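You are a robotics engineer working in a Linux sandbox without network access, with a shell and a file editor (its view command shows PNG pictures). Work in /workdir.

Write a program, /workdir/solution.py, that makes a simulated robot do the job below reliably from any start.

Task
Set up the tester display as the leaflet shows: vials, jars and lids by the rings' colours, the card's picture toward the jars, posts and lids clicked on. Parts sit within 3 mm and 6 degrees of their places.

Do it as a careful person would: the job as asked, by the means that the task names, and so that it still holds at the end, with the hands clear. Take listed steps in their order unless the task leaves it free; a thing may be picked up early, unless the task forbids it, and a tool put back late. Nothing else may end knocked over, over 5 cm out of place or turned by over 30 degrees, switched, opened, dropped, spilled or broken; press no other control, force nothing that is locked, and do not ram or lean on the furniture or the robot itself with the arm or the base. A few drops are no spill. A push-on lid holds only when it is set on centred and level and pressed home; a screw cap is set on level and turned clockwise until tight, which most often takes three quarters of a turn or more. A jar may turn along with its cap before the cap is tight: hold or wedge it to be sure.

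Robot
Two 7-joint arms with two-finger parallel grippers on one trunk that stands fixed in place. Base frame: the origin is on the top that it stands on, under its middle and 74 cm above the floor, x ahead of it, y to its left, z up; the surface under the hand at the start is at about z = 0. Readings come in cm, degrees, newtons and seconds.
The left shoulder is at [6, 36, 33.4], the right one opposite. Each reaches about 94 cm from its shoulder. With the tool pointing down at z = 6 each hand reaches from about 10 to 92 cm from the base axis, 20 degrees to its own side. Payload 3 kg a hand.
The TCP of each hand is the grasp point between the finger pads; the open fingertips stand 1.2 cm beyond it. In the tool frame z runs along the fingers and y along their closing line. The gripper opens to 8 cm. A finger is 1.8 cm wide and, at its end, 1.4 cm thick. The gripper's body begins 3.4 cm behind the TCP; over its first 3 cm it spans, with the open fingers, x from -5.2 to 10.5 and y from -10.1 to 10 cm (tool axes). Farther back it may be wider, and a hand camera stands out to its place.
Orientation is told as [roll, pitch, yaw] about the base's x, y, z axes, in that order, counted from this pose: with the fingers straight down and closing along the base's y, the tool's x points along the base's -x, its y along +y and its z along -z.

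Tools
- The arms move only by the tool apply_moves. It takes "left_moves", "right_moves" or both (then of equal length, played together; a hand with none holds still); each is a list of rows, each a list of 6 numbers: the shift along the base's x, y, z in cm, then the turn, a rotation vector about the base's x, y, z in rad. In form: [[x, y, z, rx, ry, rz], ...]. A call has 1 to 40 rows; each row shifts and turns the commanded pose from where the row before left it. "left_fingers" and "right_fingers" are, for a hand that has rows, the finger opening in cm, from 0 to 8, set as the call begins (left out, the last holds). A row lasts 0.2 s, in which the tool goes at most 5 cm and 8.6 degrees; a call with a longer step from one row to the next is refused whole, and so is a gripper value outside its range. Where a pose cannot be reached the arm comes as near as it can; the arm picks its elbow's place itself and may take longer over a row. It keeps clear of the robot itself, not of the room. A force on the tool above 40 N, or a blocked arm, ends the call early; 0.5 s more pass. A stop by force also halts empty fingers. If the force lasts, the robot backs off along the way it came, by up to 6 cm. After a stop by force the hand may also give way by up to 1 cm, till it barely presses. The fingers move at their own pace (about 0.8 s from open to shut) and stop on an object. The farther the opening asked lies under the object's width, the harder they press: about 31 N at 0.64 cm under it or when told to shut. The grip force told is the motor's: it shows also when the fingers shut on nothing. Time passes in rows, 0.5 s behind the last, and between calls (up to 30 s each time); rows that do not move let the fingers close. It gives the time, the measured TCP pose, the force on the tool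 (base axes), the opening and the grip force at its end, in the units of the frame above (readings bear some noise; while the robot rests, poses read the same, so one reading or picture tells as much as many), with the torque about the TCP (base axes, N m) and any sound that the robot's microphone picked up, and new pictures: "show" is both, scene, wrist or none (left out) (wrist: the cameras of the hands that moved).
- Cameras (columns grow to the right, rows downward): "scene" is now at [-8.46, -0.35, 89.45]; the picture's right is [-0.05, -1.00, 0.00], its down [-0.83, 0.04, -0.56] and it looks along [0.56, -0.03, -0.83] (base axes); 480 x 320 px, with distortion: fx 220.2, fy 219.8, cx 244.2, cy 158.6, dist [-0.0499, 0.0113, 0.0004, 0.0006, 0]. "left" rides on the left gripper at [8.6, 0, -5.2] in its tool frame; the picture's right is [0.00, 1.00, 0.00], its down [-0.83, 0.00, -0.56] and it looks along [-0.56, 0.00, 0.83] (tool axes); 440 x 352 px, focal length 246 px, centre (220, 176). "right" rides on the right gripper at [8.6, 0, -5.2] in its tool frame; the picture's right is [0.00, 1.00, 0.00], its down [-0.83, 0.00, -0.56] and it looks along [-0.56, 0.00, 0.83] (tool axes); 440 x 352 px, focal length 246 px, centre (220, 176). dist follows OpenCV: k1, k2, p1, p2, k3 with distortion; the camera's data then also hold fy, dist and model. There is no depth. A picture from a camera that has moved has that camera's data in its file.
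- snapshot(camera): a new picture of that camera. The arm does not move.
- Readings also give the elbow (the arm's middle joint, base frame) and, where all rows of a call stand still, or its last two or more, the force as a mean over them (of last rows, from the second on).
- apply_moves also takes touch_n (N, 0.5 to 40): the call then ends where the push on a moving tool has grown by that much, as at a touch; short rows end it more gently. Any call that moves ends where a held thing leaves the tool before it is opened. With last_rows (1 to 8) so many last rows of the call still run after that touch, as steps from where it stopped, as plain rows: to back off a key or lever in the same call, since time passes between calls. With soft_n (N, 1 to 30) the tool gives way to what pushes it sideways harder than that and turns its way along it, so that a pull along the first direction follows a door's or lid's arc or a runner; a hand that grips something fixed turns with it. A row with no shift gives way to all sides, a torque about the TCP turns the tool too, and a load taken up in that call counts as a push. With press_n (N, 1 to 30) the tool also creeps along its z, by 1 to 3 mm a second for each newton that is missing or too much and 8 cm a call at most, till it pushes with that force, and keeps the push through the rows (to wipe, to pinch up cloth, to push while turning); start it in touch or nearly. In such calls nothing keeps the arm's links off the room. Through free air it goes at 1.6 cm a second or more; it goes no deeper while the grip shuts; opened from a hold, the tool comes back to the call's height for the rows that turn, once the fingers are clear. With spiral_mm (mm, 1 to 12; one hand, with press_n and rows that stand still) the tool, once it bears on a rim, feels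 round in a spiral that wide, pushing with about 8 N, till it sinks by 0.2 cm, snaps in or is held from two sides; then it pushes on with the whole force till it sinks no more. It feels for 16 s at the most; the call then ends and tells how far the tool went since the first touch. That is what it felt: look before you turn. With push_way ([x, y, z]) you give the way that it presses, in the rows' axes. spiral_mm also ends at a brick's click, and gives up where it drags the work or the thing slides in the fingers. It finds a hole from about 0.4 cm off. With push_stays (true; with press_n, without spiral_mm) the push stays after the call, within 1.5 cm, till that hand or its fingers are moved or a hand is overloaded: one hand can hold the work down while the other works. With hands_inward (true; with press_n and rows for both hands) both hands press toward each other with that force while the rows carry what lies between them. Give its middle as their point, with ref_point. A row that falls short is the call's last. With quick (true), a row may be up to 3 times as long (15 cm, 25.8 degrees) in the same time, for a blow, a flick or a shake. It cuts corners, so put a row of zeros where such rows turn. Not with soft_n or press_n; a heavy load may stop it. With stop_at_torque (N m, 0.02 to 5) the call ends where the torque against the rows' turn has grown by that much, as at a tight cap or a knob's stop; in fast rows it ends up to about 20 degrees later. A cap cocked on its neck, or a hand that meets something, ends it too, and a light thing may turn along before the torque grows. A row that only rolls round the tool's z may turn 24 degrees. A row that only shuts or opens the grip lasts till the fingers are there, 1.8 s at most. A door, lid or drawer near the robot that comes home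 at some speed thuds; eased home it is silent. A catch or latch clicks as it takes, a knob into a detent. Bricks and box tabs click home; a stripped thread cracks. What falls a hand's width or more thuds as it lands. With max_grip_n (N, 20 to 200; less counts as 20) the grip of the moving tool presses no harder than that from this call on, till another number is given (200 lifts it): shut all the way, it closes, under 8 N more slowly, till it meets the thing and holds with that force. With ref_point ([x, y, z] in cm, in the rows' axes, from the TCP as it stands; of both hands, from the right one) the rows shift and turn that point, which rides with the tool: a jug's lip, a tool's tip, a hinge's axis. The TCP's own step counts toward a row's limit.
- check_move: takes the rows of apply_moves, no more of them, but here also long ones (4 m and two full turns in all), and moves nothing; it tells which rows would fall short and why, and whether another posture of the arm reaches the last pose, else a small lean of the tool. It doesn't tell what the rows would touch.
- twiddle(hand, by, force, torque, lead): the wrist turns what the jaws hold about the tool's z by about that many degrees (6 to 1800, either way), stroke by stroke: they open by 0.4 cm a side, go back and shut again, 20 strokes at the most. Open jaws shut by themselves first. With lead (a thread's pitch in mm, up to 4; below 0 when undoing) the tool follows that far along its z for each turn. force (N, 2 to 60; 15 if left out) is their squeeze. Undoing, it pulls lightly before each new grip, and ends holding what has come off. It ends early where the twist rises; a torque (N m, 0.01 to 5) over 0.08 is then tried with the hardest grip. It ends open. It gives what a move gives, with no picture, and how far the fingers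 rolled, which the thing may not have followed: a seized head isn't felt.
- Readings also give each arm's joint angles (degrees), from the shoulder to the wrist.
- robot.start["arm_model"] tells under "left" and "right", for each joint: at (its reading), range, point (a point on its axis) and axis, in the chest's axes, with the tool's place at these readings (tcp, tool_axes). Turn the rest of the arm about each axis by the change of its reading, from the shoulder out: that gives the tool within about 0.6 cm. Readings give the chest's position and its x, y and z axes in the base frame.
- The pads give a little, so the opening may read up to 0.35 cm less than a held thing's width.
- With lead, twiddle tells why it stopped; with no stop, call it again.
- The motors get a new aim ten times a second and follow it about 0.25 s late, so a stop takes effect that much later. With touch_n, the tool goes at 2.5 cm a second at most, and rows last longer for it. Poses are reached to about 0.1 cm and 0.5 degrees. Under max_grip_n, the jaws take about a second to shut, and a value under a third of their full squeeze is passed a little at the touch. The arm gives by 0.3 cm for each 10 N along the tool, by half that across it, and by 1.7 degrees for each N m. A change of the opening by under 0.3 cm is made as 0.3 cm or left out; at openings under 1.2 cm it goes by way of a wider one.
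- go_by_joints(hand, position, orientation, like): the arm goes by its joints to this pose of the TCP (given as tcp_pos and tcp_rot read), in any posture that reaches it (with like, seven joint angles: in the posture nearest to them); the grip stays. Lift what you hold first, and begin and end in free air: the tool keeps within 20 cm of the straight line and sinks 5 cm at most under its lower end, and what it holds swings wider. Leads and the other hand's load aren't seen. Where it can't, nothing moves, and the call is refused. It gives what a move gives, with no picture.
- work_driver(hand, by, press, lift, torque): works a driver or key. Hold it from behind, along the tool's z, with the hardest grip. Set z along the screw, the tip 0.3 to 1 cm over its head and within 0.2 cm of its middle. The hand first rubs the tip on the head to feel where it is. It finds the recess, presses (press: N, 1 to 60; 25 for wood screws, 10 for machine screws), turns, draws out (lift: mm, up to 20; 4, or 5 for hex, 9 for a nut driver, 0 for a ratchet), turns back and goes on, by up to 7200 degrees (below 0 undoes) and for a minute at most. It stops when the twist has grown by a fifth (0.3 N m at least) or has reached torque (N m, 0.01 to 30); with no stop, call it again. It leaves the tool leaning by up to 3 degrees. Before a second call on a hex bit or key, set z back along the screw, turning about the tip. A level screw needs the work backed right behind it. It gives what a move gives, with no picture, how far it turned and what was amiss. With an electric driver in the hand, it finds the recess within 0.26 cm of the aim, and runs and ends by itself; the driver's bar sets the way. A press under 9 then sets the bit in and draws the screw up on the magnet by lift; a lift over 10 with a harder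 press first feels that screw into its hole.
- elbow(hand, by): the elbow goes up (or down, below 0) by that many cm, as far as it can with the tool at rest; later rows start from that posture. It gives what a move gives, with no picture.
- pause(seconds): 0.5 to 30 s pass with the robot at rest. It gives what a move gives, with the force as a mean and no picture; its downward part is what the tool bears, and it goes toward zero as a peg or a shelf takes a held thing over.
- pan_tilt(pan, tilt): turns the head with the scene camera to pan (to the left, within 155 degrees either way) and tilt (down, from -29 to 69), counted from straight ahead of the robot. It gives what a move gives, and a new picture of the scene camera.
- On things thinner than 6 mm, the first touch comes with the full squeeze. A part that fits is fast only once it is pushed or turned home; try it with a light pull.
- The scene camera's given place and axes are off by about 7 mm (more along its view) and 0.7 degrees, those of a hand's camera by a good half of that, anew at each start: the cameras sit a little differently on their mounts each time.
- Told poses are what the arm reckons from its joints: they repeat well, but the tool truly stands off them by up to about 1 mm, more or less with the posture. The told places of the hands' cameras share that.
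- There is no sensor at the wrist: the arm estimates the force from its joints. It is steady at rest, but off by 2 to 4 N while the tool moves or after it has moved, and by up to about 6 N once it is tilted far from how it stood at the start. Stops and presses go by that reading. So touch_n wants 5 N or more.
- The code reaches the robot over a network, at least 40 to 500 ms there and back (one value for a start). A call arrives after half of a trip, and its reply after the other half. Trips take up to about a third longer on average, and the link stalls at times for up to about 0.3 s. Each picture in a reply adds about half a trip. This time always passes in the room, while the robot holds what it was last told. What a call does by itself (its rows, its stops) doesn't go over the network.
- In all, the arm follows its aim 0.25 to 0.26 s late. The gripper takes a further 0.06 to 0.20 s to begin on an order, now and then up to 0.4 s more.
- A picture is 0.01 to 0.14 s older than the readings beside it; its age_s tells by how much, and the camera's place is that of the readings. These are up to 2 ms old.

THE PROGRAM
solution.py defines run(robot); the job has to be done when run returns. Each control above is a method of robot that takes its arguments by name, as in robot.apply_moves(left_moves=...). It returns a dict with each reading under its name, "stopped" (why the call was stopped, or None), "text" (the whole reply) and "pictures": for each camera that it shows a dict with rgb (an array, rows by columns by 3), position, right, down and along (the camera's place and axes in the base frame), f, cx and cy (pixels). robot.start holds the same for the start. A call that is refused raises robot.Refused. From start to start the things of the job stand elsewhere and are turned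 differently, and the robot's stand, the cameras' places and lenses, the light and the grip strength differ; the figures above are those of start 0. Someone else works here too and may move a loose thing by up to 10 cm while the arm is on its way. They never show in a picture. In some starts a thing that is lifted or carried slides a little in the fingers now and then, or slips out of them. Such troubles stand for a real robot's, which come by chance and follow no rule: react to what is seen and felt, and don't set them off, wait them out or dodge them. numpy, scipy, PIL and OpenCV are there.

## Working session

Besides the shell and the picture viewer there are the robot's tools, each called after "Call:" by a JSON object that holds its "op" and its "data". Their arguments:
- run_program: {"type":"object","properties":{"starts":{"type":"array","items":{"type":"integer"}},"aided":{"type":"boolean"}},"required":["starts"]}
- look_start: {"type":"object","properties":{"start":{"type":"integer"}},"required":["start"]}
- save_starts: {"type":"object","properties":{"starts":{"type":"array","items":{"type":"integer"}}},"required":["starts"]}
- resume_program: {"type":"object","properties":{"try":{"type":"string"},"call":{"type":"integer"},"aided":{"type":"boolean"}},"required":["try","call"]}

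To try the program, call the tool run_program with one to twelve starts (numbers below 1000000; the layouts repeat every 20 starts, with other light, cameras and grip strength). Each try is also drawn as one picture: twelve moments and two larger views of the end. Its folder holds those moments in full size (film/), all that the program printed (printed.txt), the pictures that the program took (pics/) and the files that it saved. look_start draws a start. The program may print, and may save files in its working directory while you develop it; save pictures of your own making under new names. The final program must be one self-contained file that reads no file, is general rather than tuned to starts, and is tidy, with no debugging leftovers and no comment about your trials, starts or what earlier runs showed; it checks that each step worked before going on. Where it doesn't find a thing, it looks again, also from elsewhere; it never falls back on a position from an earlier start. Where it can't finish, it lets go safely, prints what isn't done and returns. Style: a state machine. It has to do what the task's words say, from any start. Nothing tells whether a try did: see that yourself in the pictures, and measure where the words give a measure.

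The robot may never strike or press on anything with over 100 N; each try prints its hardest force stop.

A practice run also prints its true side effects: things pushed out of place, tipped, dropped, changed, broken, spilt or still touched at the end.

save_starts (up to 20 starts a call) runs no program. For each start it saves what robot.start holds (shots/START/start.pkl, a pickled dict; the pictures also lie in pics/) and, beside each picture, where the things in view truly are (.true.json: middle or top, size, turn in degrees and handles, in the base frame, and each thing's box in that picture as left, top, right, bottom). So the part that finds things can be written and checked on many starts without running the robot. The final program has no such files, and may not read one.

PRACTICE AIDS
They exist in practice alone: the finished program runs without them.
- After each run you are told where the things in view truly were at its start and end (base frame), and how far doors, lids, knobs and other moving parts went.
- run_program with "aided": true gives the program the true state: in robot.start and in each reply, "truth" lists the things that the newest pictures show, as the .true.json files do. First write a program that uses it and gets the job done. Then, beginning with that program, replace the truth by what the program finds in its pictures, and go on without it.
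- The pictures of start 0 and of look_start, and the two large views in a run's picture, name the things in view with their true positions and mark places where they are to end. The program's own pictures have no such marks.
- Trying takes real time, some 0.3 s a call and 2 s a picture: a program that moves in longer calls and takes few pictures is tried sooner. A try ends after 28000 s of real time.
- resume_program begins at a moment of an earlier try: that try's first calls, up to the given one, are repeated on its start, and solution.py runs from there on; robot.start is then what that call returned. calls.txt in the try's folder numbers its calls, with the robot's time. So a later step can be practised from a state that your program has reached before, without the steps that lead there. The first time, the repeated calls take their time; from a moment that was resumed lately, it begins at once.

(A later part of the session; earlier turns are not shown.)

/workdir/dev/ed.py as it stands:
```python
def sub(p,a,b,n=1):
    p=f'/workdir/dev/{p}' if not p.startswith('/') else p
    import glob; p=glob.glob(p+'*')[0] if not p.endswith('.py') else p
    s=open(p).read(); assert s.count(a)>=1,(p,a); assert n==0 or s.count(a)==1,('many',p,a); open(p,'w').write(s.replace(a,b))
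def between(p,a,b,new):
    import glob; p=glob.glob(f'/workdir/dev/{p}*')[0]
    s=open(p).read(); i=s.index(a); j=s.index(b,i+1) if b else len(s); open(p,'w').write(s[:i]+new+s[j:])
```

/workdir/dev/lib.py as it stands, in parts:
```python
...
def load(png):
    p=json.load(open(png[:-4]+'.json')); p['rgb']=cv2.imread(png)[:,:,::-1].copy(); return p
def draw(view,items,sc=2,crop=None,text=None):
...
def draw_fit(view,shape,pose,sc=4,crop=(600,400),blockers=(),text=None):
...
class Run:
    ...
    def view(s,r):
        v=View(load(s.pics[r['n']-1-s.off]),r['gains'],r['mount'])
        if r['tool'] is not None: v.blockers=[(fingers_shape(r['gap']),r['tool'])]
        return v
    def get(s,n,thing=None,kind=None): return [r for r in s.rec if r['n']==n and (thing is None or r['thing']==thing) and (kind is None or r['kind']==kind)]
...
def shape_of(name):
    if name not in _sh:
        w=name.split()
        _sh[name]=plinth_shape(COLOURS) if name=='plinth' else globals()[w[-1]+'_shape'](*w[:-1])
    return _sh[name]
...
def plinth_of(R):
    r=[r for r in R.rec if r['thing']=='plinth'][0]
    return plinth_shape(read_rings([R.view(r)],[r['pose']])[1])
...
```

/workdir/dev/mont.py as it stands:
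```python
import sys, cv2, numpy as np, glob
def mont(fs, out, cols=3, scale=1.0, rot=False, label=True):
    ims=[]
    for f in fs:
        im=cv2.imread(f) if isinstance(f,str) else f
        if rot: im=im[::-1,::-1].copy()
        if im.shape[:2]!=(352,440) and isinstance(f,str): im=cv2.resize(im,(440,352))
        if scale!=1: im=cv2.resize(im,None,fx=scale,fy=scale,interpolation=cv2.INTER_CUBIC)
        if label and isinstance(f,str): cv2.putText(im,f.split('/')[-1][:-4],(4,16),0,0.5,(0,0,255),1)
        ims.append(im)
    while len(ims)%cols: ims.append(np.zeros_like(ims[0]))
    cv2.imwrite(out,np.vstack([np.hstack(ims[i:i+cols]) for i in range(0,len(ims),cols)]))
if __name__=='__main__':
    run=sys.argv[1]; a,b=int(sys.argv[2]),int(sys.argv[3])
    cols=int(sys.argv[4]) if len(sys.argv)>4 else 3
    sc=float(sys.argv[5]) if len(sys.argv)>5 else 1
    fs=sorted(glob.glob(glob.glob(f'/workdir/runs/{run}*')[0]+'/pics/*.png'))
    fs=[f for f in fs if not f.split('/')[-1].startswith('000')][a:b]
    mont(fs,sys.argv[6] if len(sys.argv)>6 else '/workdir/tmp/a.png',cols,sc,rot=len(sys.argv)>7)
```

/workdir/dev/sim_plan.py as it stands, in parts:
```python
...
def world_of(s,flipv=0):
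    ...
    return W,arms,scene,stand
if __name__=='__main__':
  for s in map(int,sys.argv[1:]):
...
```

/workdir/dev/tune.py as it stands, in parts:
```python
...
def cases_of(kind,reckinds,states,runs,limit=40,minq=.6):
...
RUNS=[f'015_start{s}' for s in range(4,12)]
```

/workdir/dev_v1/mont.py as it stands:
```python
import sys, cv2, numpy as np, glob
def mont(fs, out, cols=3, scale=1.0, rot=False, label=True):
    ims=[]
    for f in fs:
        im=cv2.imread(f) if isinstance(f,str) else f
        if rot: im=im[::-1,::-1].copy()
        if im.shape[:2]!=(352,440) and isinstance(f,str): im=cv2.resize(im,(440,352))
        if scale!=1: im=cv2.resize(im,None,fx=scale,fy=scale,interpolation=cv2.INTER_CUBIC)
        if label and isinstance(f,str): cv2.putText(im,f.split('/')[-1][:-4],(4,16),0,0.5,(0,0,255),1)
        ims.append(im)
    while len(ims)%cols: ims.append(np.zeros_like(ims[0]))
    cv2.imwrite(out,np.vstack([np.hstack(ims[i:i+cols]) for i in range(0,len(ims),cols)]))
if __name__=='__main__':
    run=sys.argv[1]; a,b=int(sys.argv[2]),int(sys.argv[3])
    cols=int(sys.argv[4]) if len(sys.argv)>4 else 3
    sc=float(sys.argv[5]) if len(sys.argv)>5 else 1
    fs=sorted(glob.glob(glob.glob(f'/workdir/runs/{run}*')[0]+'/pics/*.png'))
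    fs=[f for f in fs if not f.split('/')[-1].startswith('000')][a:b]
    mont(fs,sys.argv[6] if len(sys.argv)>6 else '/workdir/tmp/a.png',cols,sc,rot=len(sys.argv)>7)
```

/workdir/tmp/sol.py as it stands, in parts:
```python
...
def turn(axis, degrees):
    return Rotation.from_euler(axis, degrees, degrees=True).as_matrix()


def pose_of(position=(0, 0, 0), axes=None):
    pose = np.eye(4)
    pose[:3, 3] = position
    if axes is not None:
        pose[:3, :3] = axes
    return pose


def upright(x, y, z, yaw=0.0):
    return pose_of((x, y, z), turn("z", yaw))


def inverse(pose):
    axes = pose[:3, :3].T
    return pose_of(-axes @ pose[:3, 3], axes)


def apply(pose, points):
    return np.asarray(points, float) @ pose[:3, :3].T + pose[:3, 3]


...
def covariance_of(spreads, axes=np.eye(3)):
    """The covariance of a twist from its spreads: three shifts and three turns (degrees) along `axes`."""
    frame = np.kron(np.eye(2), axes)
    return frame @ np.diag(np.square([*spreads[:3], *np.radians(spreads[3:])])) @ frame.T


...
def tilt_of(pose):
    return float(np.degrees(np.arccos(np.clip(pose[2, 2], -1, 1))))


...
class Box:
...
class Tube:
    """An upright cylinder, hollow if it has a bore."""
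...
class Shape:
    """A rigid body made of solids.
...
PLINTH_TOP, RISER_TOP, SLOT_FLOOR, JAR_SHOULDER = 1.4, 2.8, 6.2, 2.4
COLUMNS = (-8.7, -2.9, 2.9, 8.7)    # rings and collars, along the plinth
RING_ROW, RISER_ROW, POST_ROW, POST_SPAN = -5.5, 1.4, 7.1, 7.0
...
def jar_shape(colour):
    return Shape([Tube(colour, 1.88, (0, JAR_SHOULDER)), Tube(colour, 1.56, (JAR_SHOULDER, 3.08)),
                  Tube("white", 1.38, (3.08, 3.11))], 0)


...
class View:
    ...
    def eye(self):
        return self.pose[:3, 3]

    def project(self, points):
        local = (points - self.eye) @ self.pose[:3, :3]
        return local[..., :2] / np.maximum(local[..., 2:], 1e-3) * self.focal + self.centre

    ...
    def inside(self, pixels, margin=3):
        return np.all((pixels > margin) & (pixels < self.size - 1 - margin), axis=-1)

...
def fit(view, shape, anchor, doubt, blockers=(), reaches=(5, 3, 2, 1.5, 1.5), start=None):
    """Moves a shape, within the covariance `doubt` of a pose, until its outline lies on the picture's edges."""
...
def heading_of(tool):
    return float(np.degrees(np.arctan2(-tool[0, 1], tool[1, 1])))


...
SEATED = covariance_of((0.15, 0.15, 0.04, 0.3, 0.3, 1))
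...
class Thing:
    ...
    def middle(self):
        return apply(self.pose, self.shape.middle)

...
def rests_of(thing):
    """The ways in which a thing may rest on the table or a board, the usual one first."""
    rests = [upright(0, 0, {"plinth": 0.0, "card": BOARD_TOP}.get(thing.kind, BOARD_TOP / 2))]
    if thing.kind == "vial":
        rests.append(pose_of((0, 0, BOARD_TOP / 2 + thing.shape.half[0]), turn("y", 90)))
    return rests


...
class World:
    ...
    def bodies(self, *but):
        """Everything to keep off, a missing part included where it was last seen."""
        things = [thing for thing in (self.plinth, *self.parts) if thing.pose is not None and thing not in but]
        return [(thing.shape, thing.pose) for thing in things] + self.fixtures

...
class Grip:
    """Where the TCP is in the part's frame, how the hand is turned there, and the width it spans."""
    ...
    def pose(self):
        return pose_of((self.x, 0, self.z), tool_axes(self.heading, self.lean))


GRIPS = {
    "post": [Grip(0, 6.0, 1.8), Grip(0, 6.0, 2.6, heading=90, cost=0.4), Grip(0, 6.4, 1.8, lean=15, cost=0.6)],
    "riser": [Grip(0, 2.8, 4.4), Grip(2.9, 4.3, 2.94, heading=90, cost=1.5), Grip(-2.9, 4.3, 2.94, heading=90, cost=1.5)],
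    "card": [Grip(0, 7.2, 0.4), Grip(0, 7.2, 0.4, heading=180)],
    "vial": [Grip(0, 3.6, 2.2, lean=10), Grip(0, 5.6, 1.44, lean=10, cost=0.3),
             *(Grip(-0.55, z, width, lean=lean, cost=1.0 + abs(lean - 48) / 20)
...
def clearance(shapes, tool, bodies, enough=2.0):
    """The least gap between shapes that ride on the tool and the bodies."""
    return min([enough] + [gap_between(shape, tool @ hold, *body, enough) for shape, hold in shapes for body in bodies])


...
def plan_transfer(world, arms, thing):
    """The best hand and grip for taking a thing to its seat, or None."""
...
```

View /workdir/tmp/a.png

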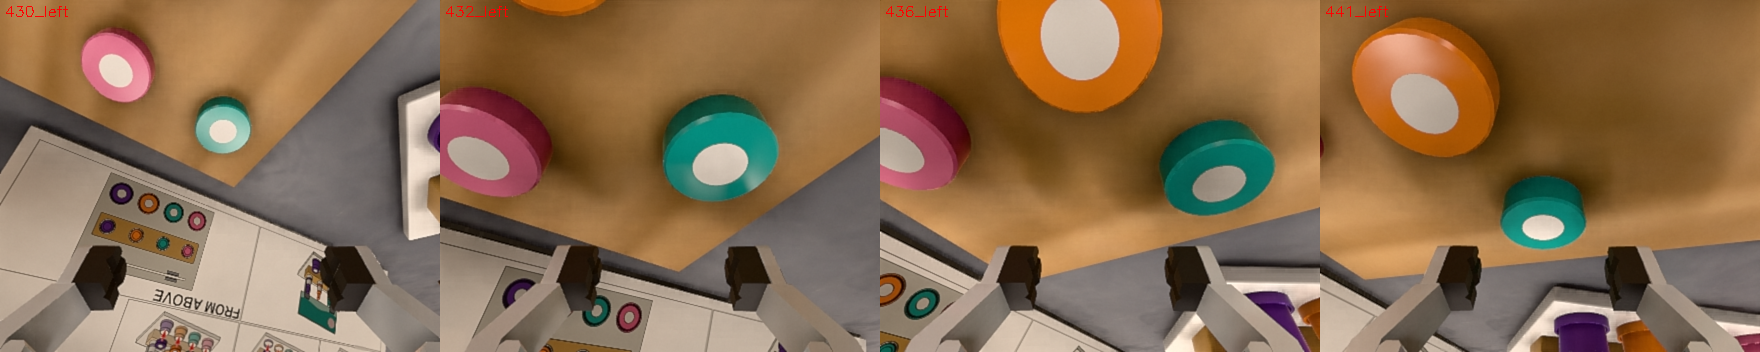

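```bash
cd /workdir/dev && cat ../runs/01[2-5]*/log.txt | grep -o "HEARD .*" | sed 's/[0-9.]*//g' | sort | uniq -c; cat ../runs/01[2-5]*/log.txt | grep -o "STOP .*" | sed 's/[0-9.]\+/N/g' | cut -c1-200| sort | uniq -c; cat ../runs/015*/log.txt | grep "press_n': 30" | grep -vc HEARD; cat ../runs/015*/log.txt | grep "press_n': 30" | grep -c HEARD; grep -h "TEXT" ../runs/015*/log.txt | cut -c1-330 | head -6
cat > t1.py <<'EOF'
from lib import *
from tune import RUNS
ims=[]
for d in RUNS:
    R=Run(d)
    rs=[r for r in R.rec if r['state']=='align' and r['thing']=='plinth' and abs(r['gap']-.42)<.1]
    if not rs: continue
    r=rs[-1]; v=R.view(r); pose=dict(r['others'])['card']; B=[(plinth_of(R),r['pose'])]+[(shape_of(n),p) for n,p in r['others'] if n!='card']
    T=r['tool']; f=np.kron(np.eye(2),T[:3,:3].T); doubt=covariance_of((0.3, 0.1, 0.4, 0.6, 4, 0.6), T[:3,:3])
    out=[]
    for z,sw in ((0,0),(.6,0),(1.2,0),(0,5),(0,-5)):
        st=T@pose_of((0,0,z),turn('y',sw))@inverse(T)@pose
        m=fit(v,shape_of('card'),st,doubt,B,(8,5,3,2,1.5))
        rel=inverse(T)@m.pose@inverse(pose)@T
        out.append(f"q{m.quality:.2f} v{m.in_view:.2f} x{rel[0,3]:.2f} z{rel[2,3]:.2f} s{np.degrees(Rotation.from_matrix(rel[:3,:3]).as_rotvec()[1]):.1f}")
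    print(d,' | '.join(out))
    ims.append(draw_fit(v,shape_of('card'),pose,1,None,B))
mont(ims,'/workdir/tmp/a.png',4)
EOF
python3 t1.py
```

```text
     56 HEARD snap
      3 STOP stopped in row N (left hand): it sank and bears again, or is held from two sides; the commanded pose is now the measured one 
      1 STOP stopped in row N (left hand): it sank and bears again, or is held from two sides; the commanded pose is now the measured one HEARD snap
     93 STOP stopped in row N (left hand): the force on the tool changed by as much as was asked; the commanded pose now lies on the row's line, as far along as the tool got 
      5 STOP stopped in row N (left hand): the force on the tool passed its limit at N N (the readings are from after the stop); the commanded pose is now the measured one 
      1 STOP stopped in row N (left hand): the force on the tool passed its limit at N N (the readings are from after the stop); the commanded pose is now the measured one HEARD snap
      1 STOP stopped in row N (left hand): the held thing left the tool; the commanded pose is now the measured one 
      2 STOP stopped in row N (right hand): it sank and bears again, or is held from two sides; the commanded pose is now the measured one 
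     55 STOP stopped in row N (right hand): the force on the tool changed by as much as was asked; the commanded pose now lies on the row's line, as far along as the tool got 
      1 STOP stopped in row N (right hand): the force on the tool passed its limit at N N (the readings are from after the stop); the commanded pose is now the measured one 
      1 STOP stopped in row N (right hand): the held thing left the tool; the commanded pose is now the measured one 
0
43
[318   561s r 540]       TEXT t: 560.7 | left_tcp_pos: [51.56, -11.53, 5.52] | left_tcp_rot: [-0.3, -8.8, 170.6] | left_wrist_force: [0.2, -0.1, 2.2] | left_mean force: [-0.9, 0.49, 8.41] | left_wrist_torque: [0.16, 0.02, 0.05] | left_finger_gap: 3.63 | left_finger_force: 39.9 | left_joint angles: [8.6, 56.6, 44.6, 91.8, -38.8, 
[211   357s r 340]       TEXT t: 357.1 | left_tcp_pos: [42.0, 61.2, 42.01] | left_tcp_rot: [0.0, -0.1, 35.1] | left_wrist_force: [0.4, -0.6, -0.3] | left_mean force: [0.48, -0.61, -0.36] | left_wrist_torque: [0.01, -0.1, -0.13] | left_finger_gap: 8.01 | left_finger_force: 0.1 | left_joint angles: [-33.8, -21.8, -1.0, 128.4, -0.4
[413   673s r 684]       TEXT t: 673.1 | left_tcp_pos: [57.35, -3.38, 5.65] | left_tcp_rot: [1.1, -8.1, -148.5] | left_wrist_force: [8.2, -2.4, 7.6] | left_mean force: [0.87, -0.67, 7.24] | left_wrist_torque: [-0.2, -0.47, 0.08] | left_finger_gap: 3.67 | left_finger_force: 30.4 | left_joint angles: [33.7, 40.6, 2.7, 102.0, 9.6, 
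[339   517s r 533]       TEXT t: 517.1 | left_tcp_pos: [40.92, 16.67, 5.42] | left_tcp_rot: [0.7, -16.3, -33.7] | left_wrist_force: [2.4, 0.2, -0.6] | left_mean force: [1.92, 1.46, 5.54] | left_wrist_torque: [-0.13, 0.11, -0.11] | left_finger_gap: 3.64 | left_finger_force: 38.4 | left_joint angles: [10.6, 18.8, 24.1, 161.1, 28.3
[ 76   161s r 164]       TEXT t: 160.7 | left_tcp_pos: [60.99, -4.85, 7.49] | left_tcp_rot: [-0.2, -0.3, 13.6] | left_wrist_force: [-2.0, -3.4, 8.5] | left_mean force: [-1.8, 0.25, 7.83] | left_wrist_torque: [-0.27, -0.08, 0.06] | left_finger_gap: 1.81 | left_finger_force: 37.1 | left_joint angles: [47.8, 43.9, -12.8, 94.4, 12.9
[478   840s r 810]       TEXT t: 839.9 | left_tcp_pos: [42.05, 61.22, 41.97] | left_tcp_rot: [0.0, 0.0, 34.7] | left_wrist_force: [-1.2, 0.8, -1.1] | left_mean force: [-1.26, 0.81, -1.14] | left_wrist_torque: [-0.11, -0.06, 0.03] | left_finger_gap: 4.39 | left_finger_force: 0.0 | left_joint angles: [-33.6, -21.6, -1.2, 128.3, -0
015_start4 q0.51 v0.70 x-1.18 z0.21 s7.7 | q0.39 v0.76 x-1.59 z0.37 s9.8 | q0.50 v0.70 x-1.18 z0.28 s8.1 | q0.63 v0.60 x-0.78 z0.21 s7.9 | q0.38 v0.74 x-1.56 z0.24 s7.9
015_start5 q0.75 v0.42 x-0.05 z-0.35 s-2.5 | q0.43 v0.40 x0.46 z-0.37 s-2.2 | q0.16 v0.76 x-2.46 z1.98 s17.9 | q0.44 v0.41 x0.78 z-0.40 s-1.5 | q0.77 v0.41 x-0.19 z-0.44 s-3.4
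015_start6 q0.81 v0.50 x-0.08 z-0.15 s0.1 | q0.80 v0.51 x-0.59 z-0.05 s1.2 | q0.81 v0.50 x-0.30 z-0.08 s1.2 | q0.79 v0.52 x-0.35 z-0.01 s2.4 | q0.82 v0.48 x-0.01 z-0.25 s-1.0
015_start7 q0.78 v0.53 x-0.38 z0.02 s0.1 | q0.77 v0.54 x-0.68 z0.10 s0.7 | q0.52 v0.59 x-1.41 z0.22 s1.8 | q0.76 v0.55 x-0.55 z0.13 s1.1 | q0.77 v0.52 x-0.35 z-0.06 s-0.8
015_start8 q0.81 v0.60 x-0.88 z0.32 s6.4 | q0.81 v0.59 x-0.86 z0.34 s6.5 | q0.75 v0.60 x-1.01 z0.37 s6.5 | q0.82 v0.61 x-0.30 z0.21 s6.0 | q0.82 v0.59 x-0.89 z0.23 s5.4
015_start9 q0.85 v0.42 x0.23 z-0.08 s-0.6 | q0.85 v0.42 x-0.10 z-0.01 s0.3 | q0.85 v0.43 x-0.10 z0.01 s0.7 | q0.85 v0.43 x-0.05 z0.01 s0.8 | q0.86 v0.41 x0.38 z-0.15 s-1.7
015_start10 q0.64 v0.77 x-1.59 z0.39 s11.4 | q0.39 v0.98 x-2.38 z0.62 s15.7 | q0.47 v0.73 x-1.34 z0.31 s5.3 | q0.69 v0.66 x-0.83 z0.38 s11.2 | q0.32 v1.00 x-2.61 z0.66 s13.6
015_start11 q0.78 v0.52 x-0.29 z-0.16 s2.2 | q0.75 v0.53 x-0.41 z-0.14 s2.5 | q0.76 v0.53 x-0.53 z-0.10 s3.0 | q0.78 v0.51 x0.31 z-0.21 s1.3 | q0.78 v0.51 x-0.78 z-0.20 s1.1
```

View /workdir/tmp/a.png

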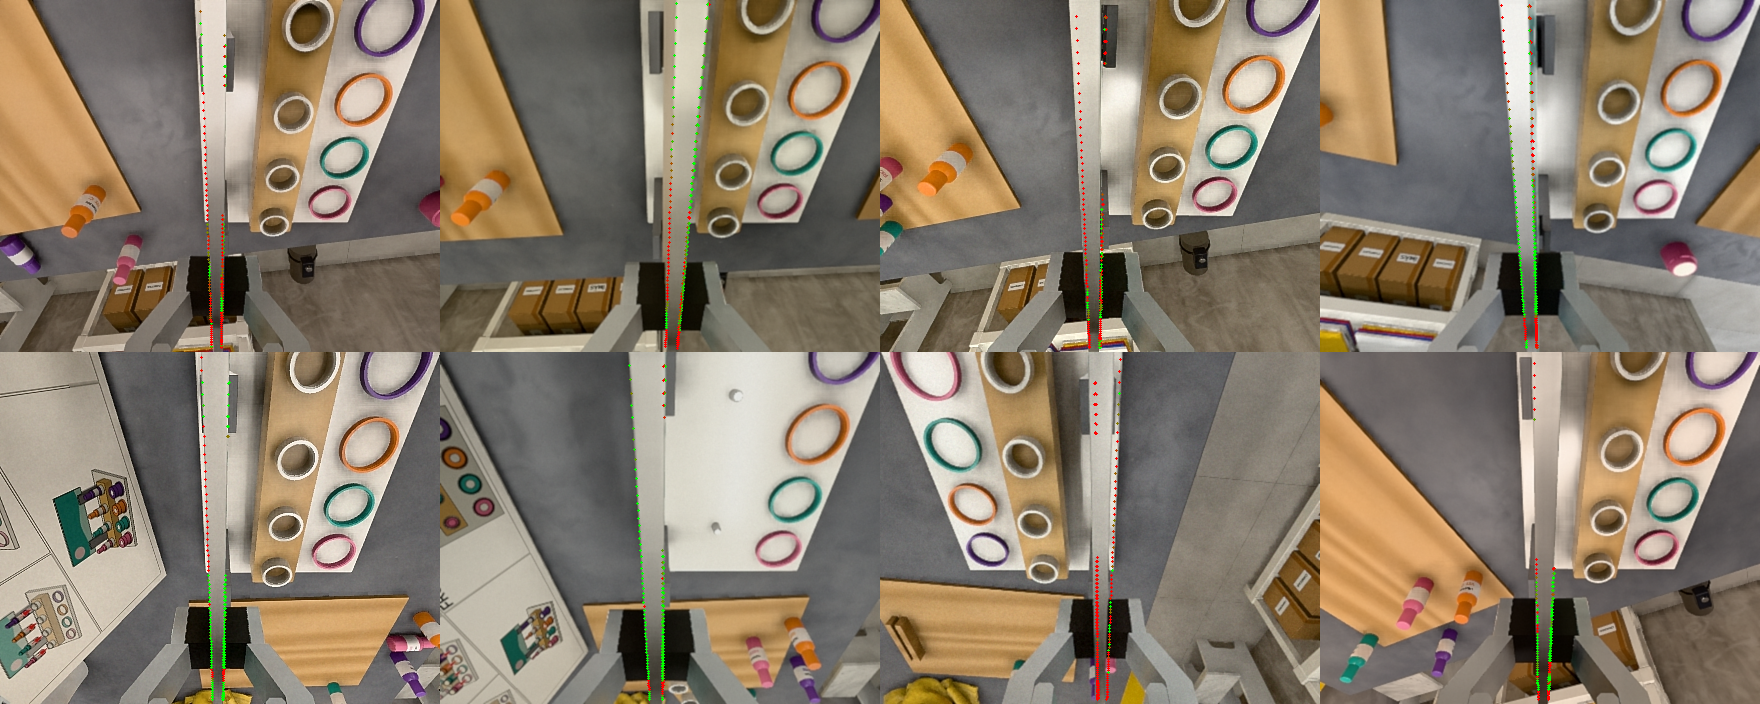

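```bash
cd /workdir/dev && grep -n "passed its limit" ../runs/01[2-5]*/log.txt | sed 's/J \[.*limit at//' | cut -c9-170; grep -n "passed its limit" -B3 ../runs/013_start*/log.txt ../runs/012*/log.txt | cut -c9-150 | head -20
```

```text
012_start0/log.txt:1359:[799  1284s r1279]     apply l 4  [49.16, -1.18, 12.53] [-2.8, -7.7, 20.8] F [2.0, 4.3, 1.0] g 3.69  77 N (the readings are from after the
012_start0/log.txt:1360:[799  1284s r1279] !! TROUBLE carry teal jar the left hand was stopped: stopped in row 3 (left hand): the force on the tool passed its lim
012_start0/log.txt:1366:[803  1287s r1288]     apply l 3  [48.97, -1.01, 12.68] [-1.0, -7.8, 20.7] F [0.3, 2.7, 1.3] g 3.69  63 N (the readings are from after the
012_start0/log.txt:1367:[803  1287s r1288] !! TROUBLE carry teal jar the left hand was stopped: stopped in row 2 (left hand): the force on the tool passed its lim
012_start0/log.txt:1373:[807  1291s r1294]     apply l 3  [48.88, -0.98, 12.75] [-0.2, -8.2, 20.5] F [-0.4, 1.4, 0.7] g 3.69  69 N (the readings are from after th
012_start0/log.txt:1374:[807  1291s r1294] !! TROUBLE carry teal jar the left hand was stopped: stopped in row 2 (left hand): the force on the tool passed its lim
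012_start0/log.txt:1379:[810  1294s r1299]     apply l 3  [48.96, -1.12, 12.71] [-0.7, -8.1, 20.4] F [-1.6, 3.8, 2.6] g 3.69  58 N (the readings are from after th
012_start0/log.txt:1380:[810  1294s r1299] !! TROUBLE carry teal jar the left hand was stopped: stopped in row 2 (left hand): the force on the tool passed its lim
012_start0/log.txt:1386:[814  1298s r1305]     apply l 3  [48.98, -1.13, 12.73] [-0.2, -7.9, 20.5] F [-1.9, 1.9, 2.9] g 3.69  64 N (the readings are from after th
012_start0/log.txt:1387:[814  1298s r1305] !! TROUBLE carry teal jar the left hand was stopped: stopped in row 2 (left hand): the force on the tool passed its lim
015_start5/log.txt:734:[369   564s r 591]     apply r 5  [52.32, 14.44, 16.97] [0.0, -33.8, 71.8] F [-1.4, 1.0, 0.3] g 3.67  43 N (the readings are from after the
015_start5/log.txt:735:[369   564s r 591] !! TROUBLE align teal lid the right hand was stopped: stopped in row 3 (right hand): the force on the tool passed its li
015_start8/log.txt:135:[ 72   118s r 118]     apply l 7 {'press_n': 30, 'push_way': [0, 0, -1]} [38.17, 5.43, 7.3] [-0.4, 0.0, -92.0] F [-0.5, -1.1, -0.7] g 1.8  
012_start0/log.txt-1356-[796  1278s r1250] == carry teal jar 
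012_start0/log.txt-1357-[797  1280s r1252]     apply l 4  [61.57, 28.48, 14.87] [0.3, -8.0, 52.8] F [-1.4, 0.6, -0.3] g 3.69 J [11, 17, -2, 12
012_start0/log.txt-1358-[798  1283s r1267]     apply l 11  [48.88, -0.98, 15.0] [-0.2, -8.1, 20.3] F [1.8, 5.2, 0.7] g 3.69 J [31, 18, 11, 126
012_start0/log.txt:1359:[799  1284s r1279]     apply l 4  [49.16, -1.18, 12.53] [-2.8, -7.7, 20.8] F [2.0, 4.3, 1.0] g 3.69 J [30, 20, 10, 127
012_start0/log.txt:1360:[799  1284s r1279] !! TROUBLE carry teal jar the left hand was stopped: stopped in row 3 (left hand): the force on the

012_start0/log.txt-1363-[801  1286s r1284]     apply l 2  [49.11, -1.22, 14.0] [-2.5, -7.9, 20.6] F [0.4, 0.9, -2.2] g 3.69 J [30, 19, 11, 127
012_start0/log.txt-1364-[801  1286s r1284] == carry teal jar 
012_start0/log.txt-1365-[802  1286s r1286]     apply l 1  [48.85, -1.02, 14.1] [0.1, -8.1, 20.5] F [3.2, 0.4, -0.2] g 3.69 J [31, 19, 11, 126,
012_start0/log.txt:1366:[803  1287s r1288]     apply l 3  [48.97, -1.01, 12.68] [-1.0, -7.8, 20.7] F [0.3, 2.7, 1.3] g 3.69 J [31, 20, 10, 126
012_start0/log.txt:1367:[803  1287s r1288] !! TROUBLE carry teal jar the left hand was stopped: stopped in row 2 (left hand): the force on the

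012_start0/log.txt-1370-[805  1289s r1290]     apply l 2  [48.91, -1.01, 14.08] [-0.7, -7.9, 20.7] F [0.1, -0.1, -1.7] g 3.69 J [30, 19, 11, 1
012_start0/log.txt-1371-[805  1289s r1290] == carry teal jar 
012_start0/log.txt-1372-[806  1290s r1292]     apply l 1  [48.86, -0.96, 14.08] [0.5, -8.4, 20.5] F [1.6, 2.4, -0.6] g 3.69 J [31, 19, 10, 126
012_start0/log.txt:1373:[807  1291s r1294]     apply l 3  [48.88, -0.98, 12.75] [-0.2, -8.2, 20.5] F [-0.4, 1.4, 0.7] g 3.69 J [31, 20, 10, 12
012_start0/log.txt:1374:[807  1291s r1294] !! TROUBLE carry teal jar the left hand was stopped: stopped in row 2 (left hand): the force on the

012_start0/log.txt-1376-[808  1292s r1295]     apply l 1  [48.89, -1.01, 12.75] [-0.2, -8.2, 20.4] F [-0.3, 1.1, 0.2] g 3.69 J [31, 20, 10, 12
012_start0/log.txt-1377-[809  1293s r1297]     apply l 2  [48.89, -1.07, 14.18] [0.0, -8.3, 20.4] F [0.4, -0.7, -2.8] g 3.69 J [31, 19, 10, 12
```

```bash
cd /workdir/dev && python3 - <<'EOF'
from ed import *
between('p2','def jar_shape','def leaflet_shape','''def jar_shape(colour):
    return Shape([Tube(colour, 1.9, (0, JAR_SHOULDER)), Tube(colour, 1.52, (JAR_SHOULDER, 3.08)),
                  Tube("white", 1.38, (3.08, 3.11))], 0)


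def lid_shape(colour):
    return Shape([Tube(colour, 1.9, (0, 1.15)), Tube(colour, 1.83, (1.15, 1.29)), Tube("white", 0.91, (1.29, 1.31))], 0)


''')
EOF
cat > t1.py <<'EOF'
from tune import *
for kind in ('lid','jar'):
    C=cases_of(kind,['held'],['align'],RUNS,30)
    def ev2(C):
        out=[]
        for v,r,B in C:
            S=shape_of(r['thing'])
            m=fit(v,S,r['pose'],covariance_of((.3,.1,.4,.6,4,.6),r['tool'][:3,:3]),B,(2.5,1.5,1.5,1.5))
            rel=inverse(r['tool'])@m.pose
            lean=np.degrees(np.arctan2(rel[0,2],-rel[2,2])); t=inverse(rel)[:3,3]
            out.append([m.quality,np.hypot(*t[:2]),*(r['tool'][:3,:3].T@(apply(m.pose,(0,0,t[2]))-r['tool'][:3,3]))[:2],t[2],tilt_of(m.pose)])
        return np.array(out)
    o=ev2(C); print(kind,'q r x y z tilt',o.mean(0).round(3),o.std(0).round(3))
EOF
python3 t1.py
cat > t_lying.py <<'EOF'
from sim_plan import *
def trial(kind,N,seed=0,layouts=range(20),region=((35,75),(-48,-15))):
    rng=np.random.default_rng(seed); out=[]
    for s in layouts:
        W,arms,_,_=world_of(s)
        order=['post','riser','card','vial','jar','lid']
        for p in W.parts:
            if order.index(p.kind)<order.index(kind): p.placed=True; p.pose=p.base.pose@p.seat
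        same=[p for p in W.parts if p.kind==kind and p.pose is not None]
        for _ in range(N):
            p=same[rng.integers(len(same))]; old=p.pose; rests=rests_of(p)[1:]
            while True:
                xy=old[:2,3]+rng.uniform(-10,10,2); rest=rests[rng.integers(len(rests))]
                p.pose=upright(*xy,-.3+.6*rng.integers(2),rng.uniform(0,360))@rest
                if clearance([(p.shape,np.eye(4))],p.pose,W.bodies(p))>1.0: break
            q=plan_transfer(W,arms,p); out.append((s,p.middle.round(),round(np.degrees(np.arctan2(*p.pose[1::-1,2]))),q and (q.arm.name[0],q.grip.lean,q.grip.z,round(q.cost,1))))
            p.pose=old
    return out
if __name__=='__main__':
    base=GRIPS['vial'][:2]
    pos=[Grip(-0.55,z,2.2,lean=l,cost=1+abs(l-48)/20+c) for z,c in ((3.3,0),(4.0,.2)) for l in (48,43,55)]
    neg=[Grip(0.5,z,2.2,lean=l,cost=1+abs(l+70)/20+c) for z,c in ((3.3,0),(4.0,.2)) for l in (-70,-76)]
    for name,g in (('pos',pos),('neg',neg),('both',pos+neg)):
        sol.GRIPS['vial']=base+g; t=time.time()
        o=trial('vial',4); print(name,np.mean([x[3] is not None for x in o]),np.mean([x[3][3] for x in o if x[3]]),time.time()-t,flush=True)
    print([x[:3] for x in o if not x[3]]); print(sorted(x[3][1] for x in o if x[3]))
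EOF
python3 t_lying.py
```

```text
lid q r x y z tilt [ 0.92  0.06 -0.02 -0.    1.51  0.9 ] [0.03 0.04 0.06 0.04 0.05 1.16]
jar q r x y z tilt [ 0.89  0.14 -0.14 -0.03  2.42  0.91] [0.07 0.05 0.05 0.02 0.12 0.27]
pos 0.475 2.8026315789473686 76.59475374221802
neg 0.725 2.9655172413793105 90.37005019187927
both 0.7625 2.8278688524590163 136.28760623931885
[(1, array([ 67., -31.,   2.]), -7), (2, array([ 61., -32.,   1.]), 82), (2, array([ 57., -33.,   1.]), 146), (2, array([ 57., -15.,   2.]), 131), (3, array([ 54., -20.,   1.]), 159), (4, array([ 70., -35.,   1.]), 173), (4, array([ 58., -34.,   1.]), 96), (5, array([44., -5.,  2.]), 124), (6, array([ 49., -10.,   2.]), 81), (10, array([ 70., -36.,   2.]), -92), (11, array([ 62., -31.,   2.]), -76), (12, array([ 70., -29.,   2.]), -143), (13, array([ 56., -27.,   2.]), 130), (13, array([ 64., -27.,   2.]), 147), (14, array([ 37., -41.,   2.]), -149), (15, array([ 64., -25.,   1.]), 69), (16, array([ 63., -36.,   1.]), 63), (16, array([ 50., -44.,   1.]), 59), (18, array([74., -8.,  1.]), 49)]
[-76, -76, -76, -76, -76, -76, -76, -76, -76, -76, -76, -76, -70, -70, -70, -70, -70, -70, -70, -70, -70, -70, -70, -70, -70, -70, -70, -70, -70, -70, -70, -70, -70, -70, -70, -70, -70, 43, 48, 48, 48, 48, 48, 48, 48, 48, 48, 48, 48, 48, 48, 48, 48, 48, 48, 48, 48, 48, 48, 48, 48]
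```

```bash
cd /workdir/dev && cat > t1.py <<'EOF'
from tune import *
def jar(c,r=1.9,n=1.52,h=3.08,w=1.38,sh=2.4): return Shape([Tube(c,r,(0,sh)),Tube(c,n,(sh,h)),Tube("white",w,(h,h+.03))],0)
C=[]
for d in RUNS:
    R=Run(d); P=plinth_of(R)
    for r in R.rec:
        if r['thing'].endswith('jar') and r['kind']=='match' and r['state'] in('align','verify') and r['q']>.6 and r['v']>.25:
            pl=R.get(r['n'],'plinth')
            if pl and pl[0]['q']>.8: C.append((R.view(r),r,[(P if n=='plinth' else shape_of(n),pl[0]['pose'] if n=='plinth' else p) for n,p in r['others']],pl[0]['pose']))
for name,p in (('old',(1.88,1.56)),('new',(1.9,1.52)),('r',(1.9,1.56)),('w',(1.9,1.52,3.1,1.4))):
  for st in ('align','verify'):
    out=[]
    for v,r,B,pl in C:
        if r['state']!=st or (st=='verify' and not r['target']): continue
        loc=apply(inverse(pl),r['pose'][:3,3]); seat=pl@upright(min(COLUMNS,key=lambda x:abs(x-loc[0])),RING_ROW,PLINTH_TOP)
        m=fit(v,jar(r['thing'].split()[0],*p),seat,SEATED,B)
        H=turn('z',heading_of(r['tool']))
        out.append([m.quality,*(H.T@(apply(m.pose,(0,0,3))-apply(seat,(0,0,3))))])
    print(name,st,len(out),np.mean(out,0).round(3).tolist(),np.std(out,0).round(3).tolist())
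EOF
python3 t1.py
```

```text
old align 40 [0.928, 0.04, -0.001, 0.038] [0.057, 0.04, 0.047, 0.024]
old verify 28 [0.843, 0.042, -0.005, -0.037] [0.043, 0.063, 0.043, 0.037]
new align 40 [0.95, 0.073, -0.001, 0.008] [0.055, 0.038, 0.048, 0.019]
new verify 28 [0.874, 0.046, -0.005, -0.038] [0.06, 0.06, 0.043, 0.033]
r align 40 [0.947, 0.073, -0.001, 0.008] [0.056, 0.038, 0.048, 0.019]
r verify 28 [0.85, 0.046, -0.005, -0.044] [0.044, 0.062, 0.043, 0.035]
w align 40 [0.927, 0.08, -0.001, 0.005] [0.057, 0.038, 0.047, 0.021]
w verify 28 [0.891, 0.047, -0.004, -0.038] [0.062, 0.077, 0.043, 0.028]
```

```bash
cd /workdir/dev && cat >> t1.py <<'EOF'
ims=[]
for v,r,B,pl in [c for c in C if c[1]['state']=='verify' and c[1]['target']][::8][:3]+[c for c in C if c[1]['state']=='align'][::14][:3]:
    ims.append(draw_fit(v,shape_of(r['thing']),r['pose'],5,(520,460),B))
mont(ims,'/workdir/tmp/a.png',3)
EOF
sed -i 's/^for name,p in .*/for name,p in ():/' t1.py; python3 t1.py
```

```text
(no output)
```

View /workdir/tmp/a.png

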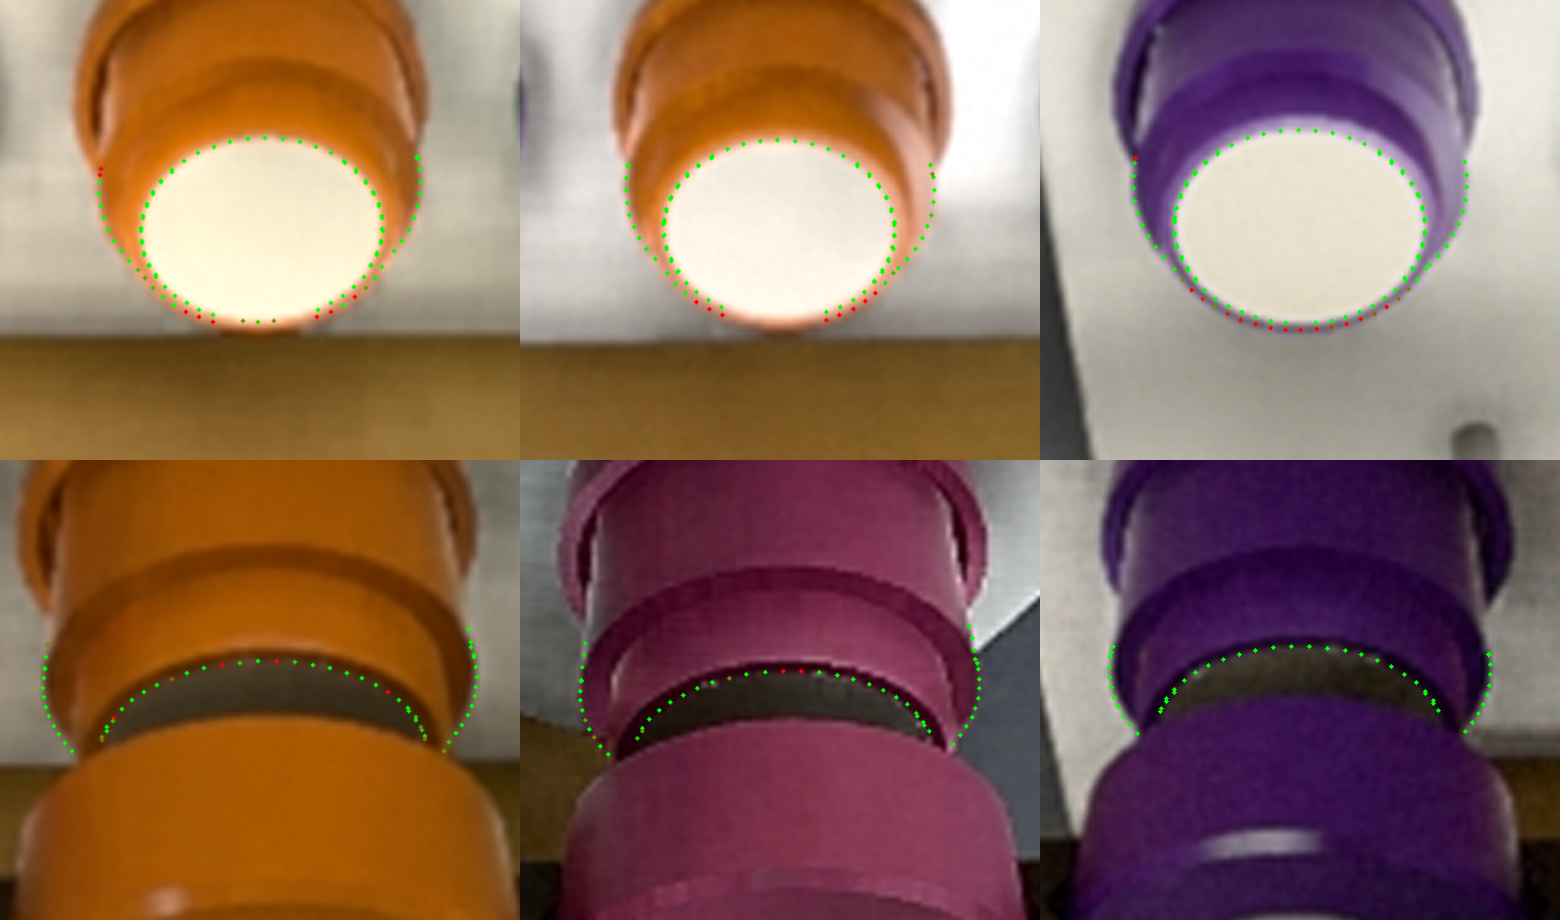

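```bash
cd /workdir/dev && python3 - <<'EOF'
from lib import *
for s in (0,10):
    T={}
    for f in glob.glob(f'/workdir/shots/{s}/pics/*.true.json'):
        for t in json.load(open(f))['things']: T[t['name']]=t
    for n,t in T.items():
        if not any(k in n for k in ('vial','jar','lid')): print({k:v for k,v in t.items() if 'box' not in k})
R=Run('015_start10')
rs=[r for r in R.rec if r['thing']=='card' and r['state']=='size_up' and r['target']][-1]
H=Shape([Box('black',(-4,4),(-1.5,1.5),(0,1.5))])
ims=[]
for r in [r for r in R.rec if r['state']=='approach' and 'vial' in r['thing'] and r['target']][::2]+[rs]:
    v=R.view(r)
    if v.inside(v.project(rs['pose'][:3,3])): ims.append(draw(v,[(H,rs['pose'])],3,(500,400)))
mont(ims,'/workdir/tmp/a.png',3)
EOF
```

```text
{'name': 'display plinth', 'centre': [55.2, -2.2, 1.3], 'size': [24.4, 17.6, 2.6], 'yaw': -70.0, 'tilt': 0, 'foot_top_z': [0.0, 2.6]}
{'name': 'display riser', 'centre': [48.0, -27.7, 2.6], 'size': [21.6, 4.4, 4.0], 'yaw': 134.0, 'tilt': 0, 'foot_top_z': [0.6, 4.6]}
{'name': 'header card', 'centre': [36.2, -32.5, 4.8], 'size': [20.0, 0.4, 8.4], 'yaw': 90.0, 'tilt': 0, 'foot_top_z': [0.6, 9.0]}
{'name': 'card post', 'centre': [52.0, 35.5, 4.6], 'size': [2.6, 1.8, 8.0], 'yaw': 90.0, 'tilt': 0, 'foot_top_z': [0.6, 8.6]}
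{'name': 'display plinth', 'centre': [56.3, -2.3, 1.3], 'size': [24.4, 17.6, 2.6], 'yaw': -85.0, 'tilt': 0, 'foot_top_z': [0.0, 2.6]}
{'name': 'display riser', 'centre': [46.0, -31.7, 2.6], 'size': [21.6, 4.4, 4.0], 'yaw': 88.0, 'tilt': 0, 'foot_top_z': [0.6, 4.6]}
{'name': 'header card', 'centre': [35.7, -31.5, 4.8], 'size': [20.0, 0.4, 8.4], 'yaw': 88.0, 'tilt': 0, 'foot_top_z': [0.6, 9.0]}
{'name': 'card post', 'centre': [52.0, 35.5, 4.6], 'size': [2.6, 1.8, 8.0], 'yaw': 90.0, 'tilt': 0, 'foot_top_z': [0.6, 8.6]}
```

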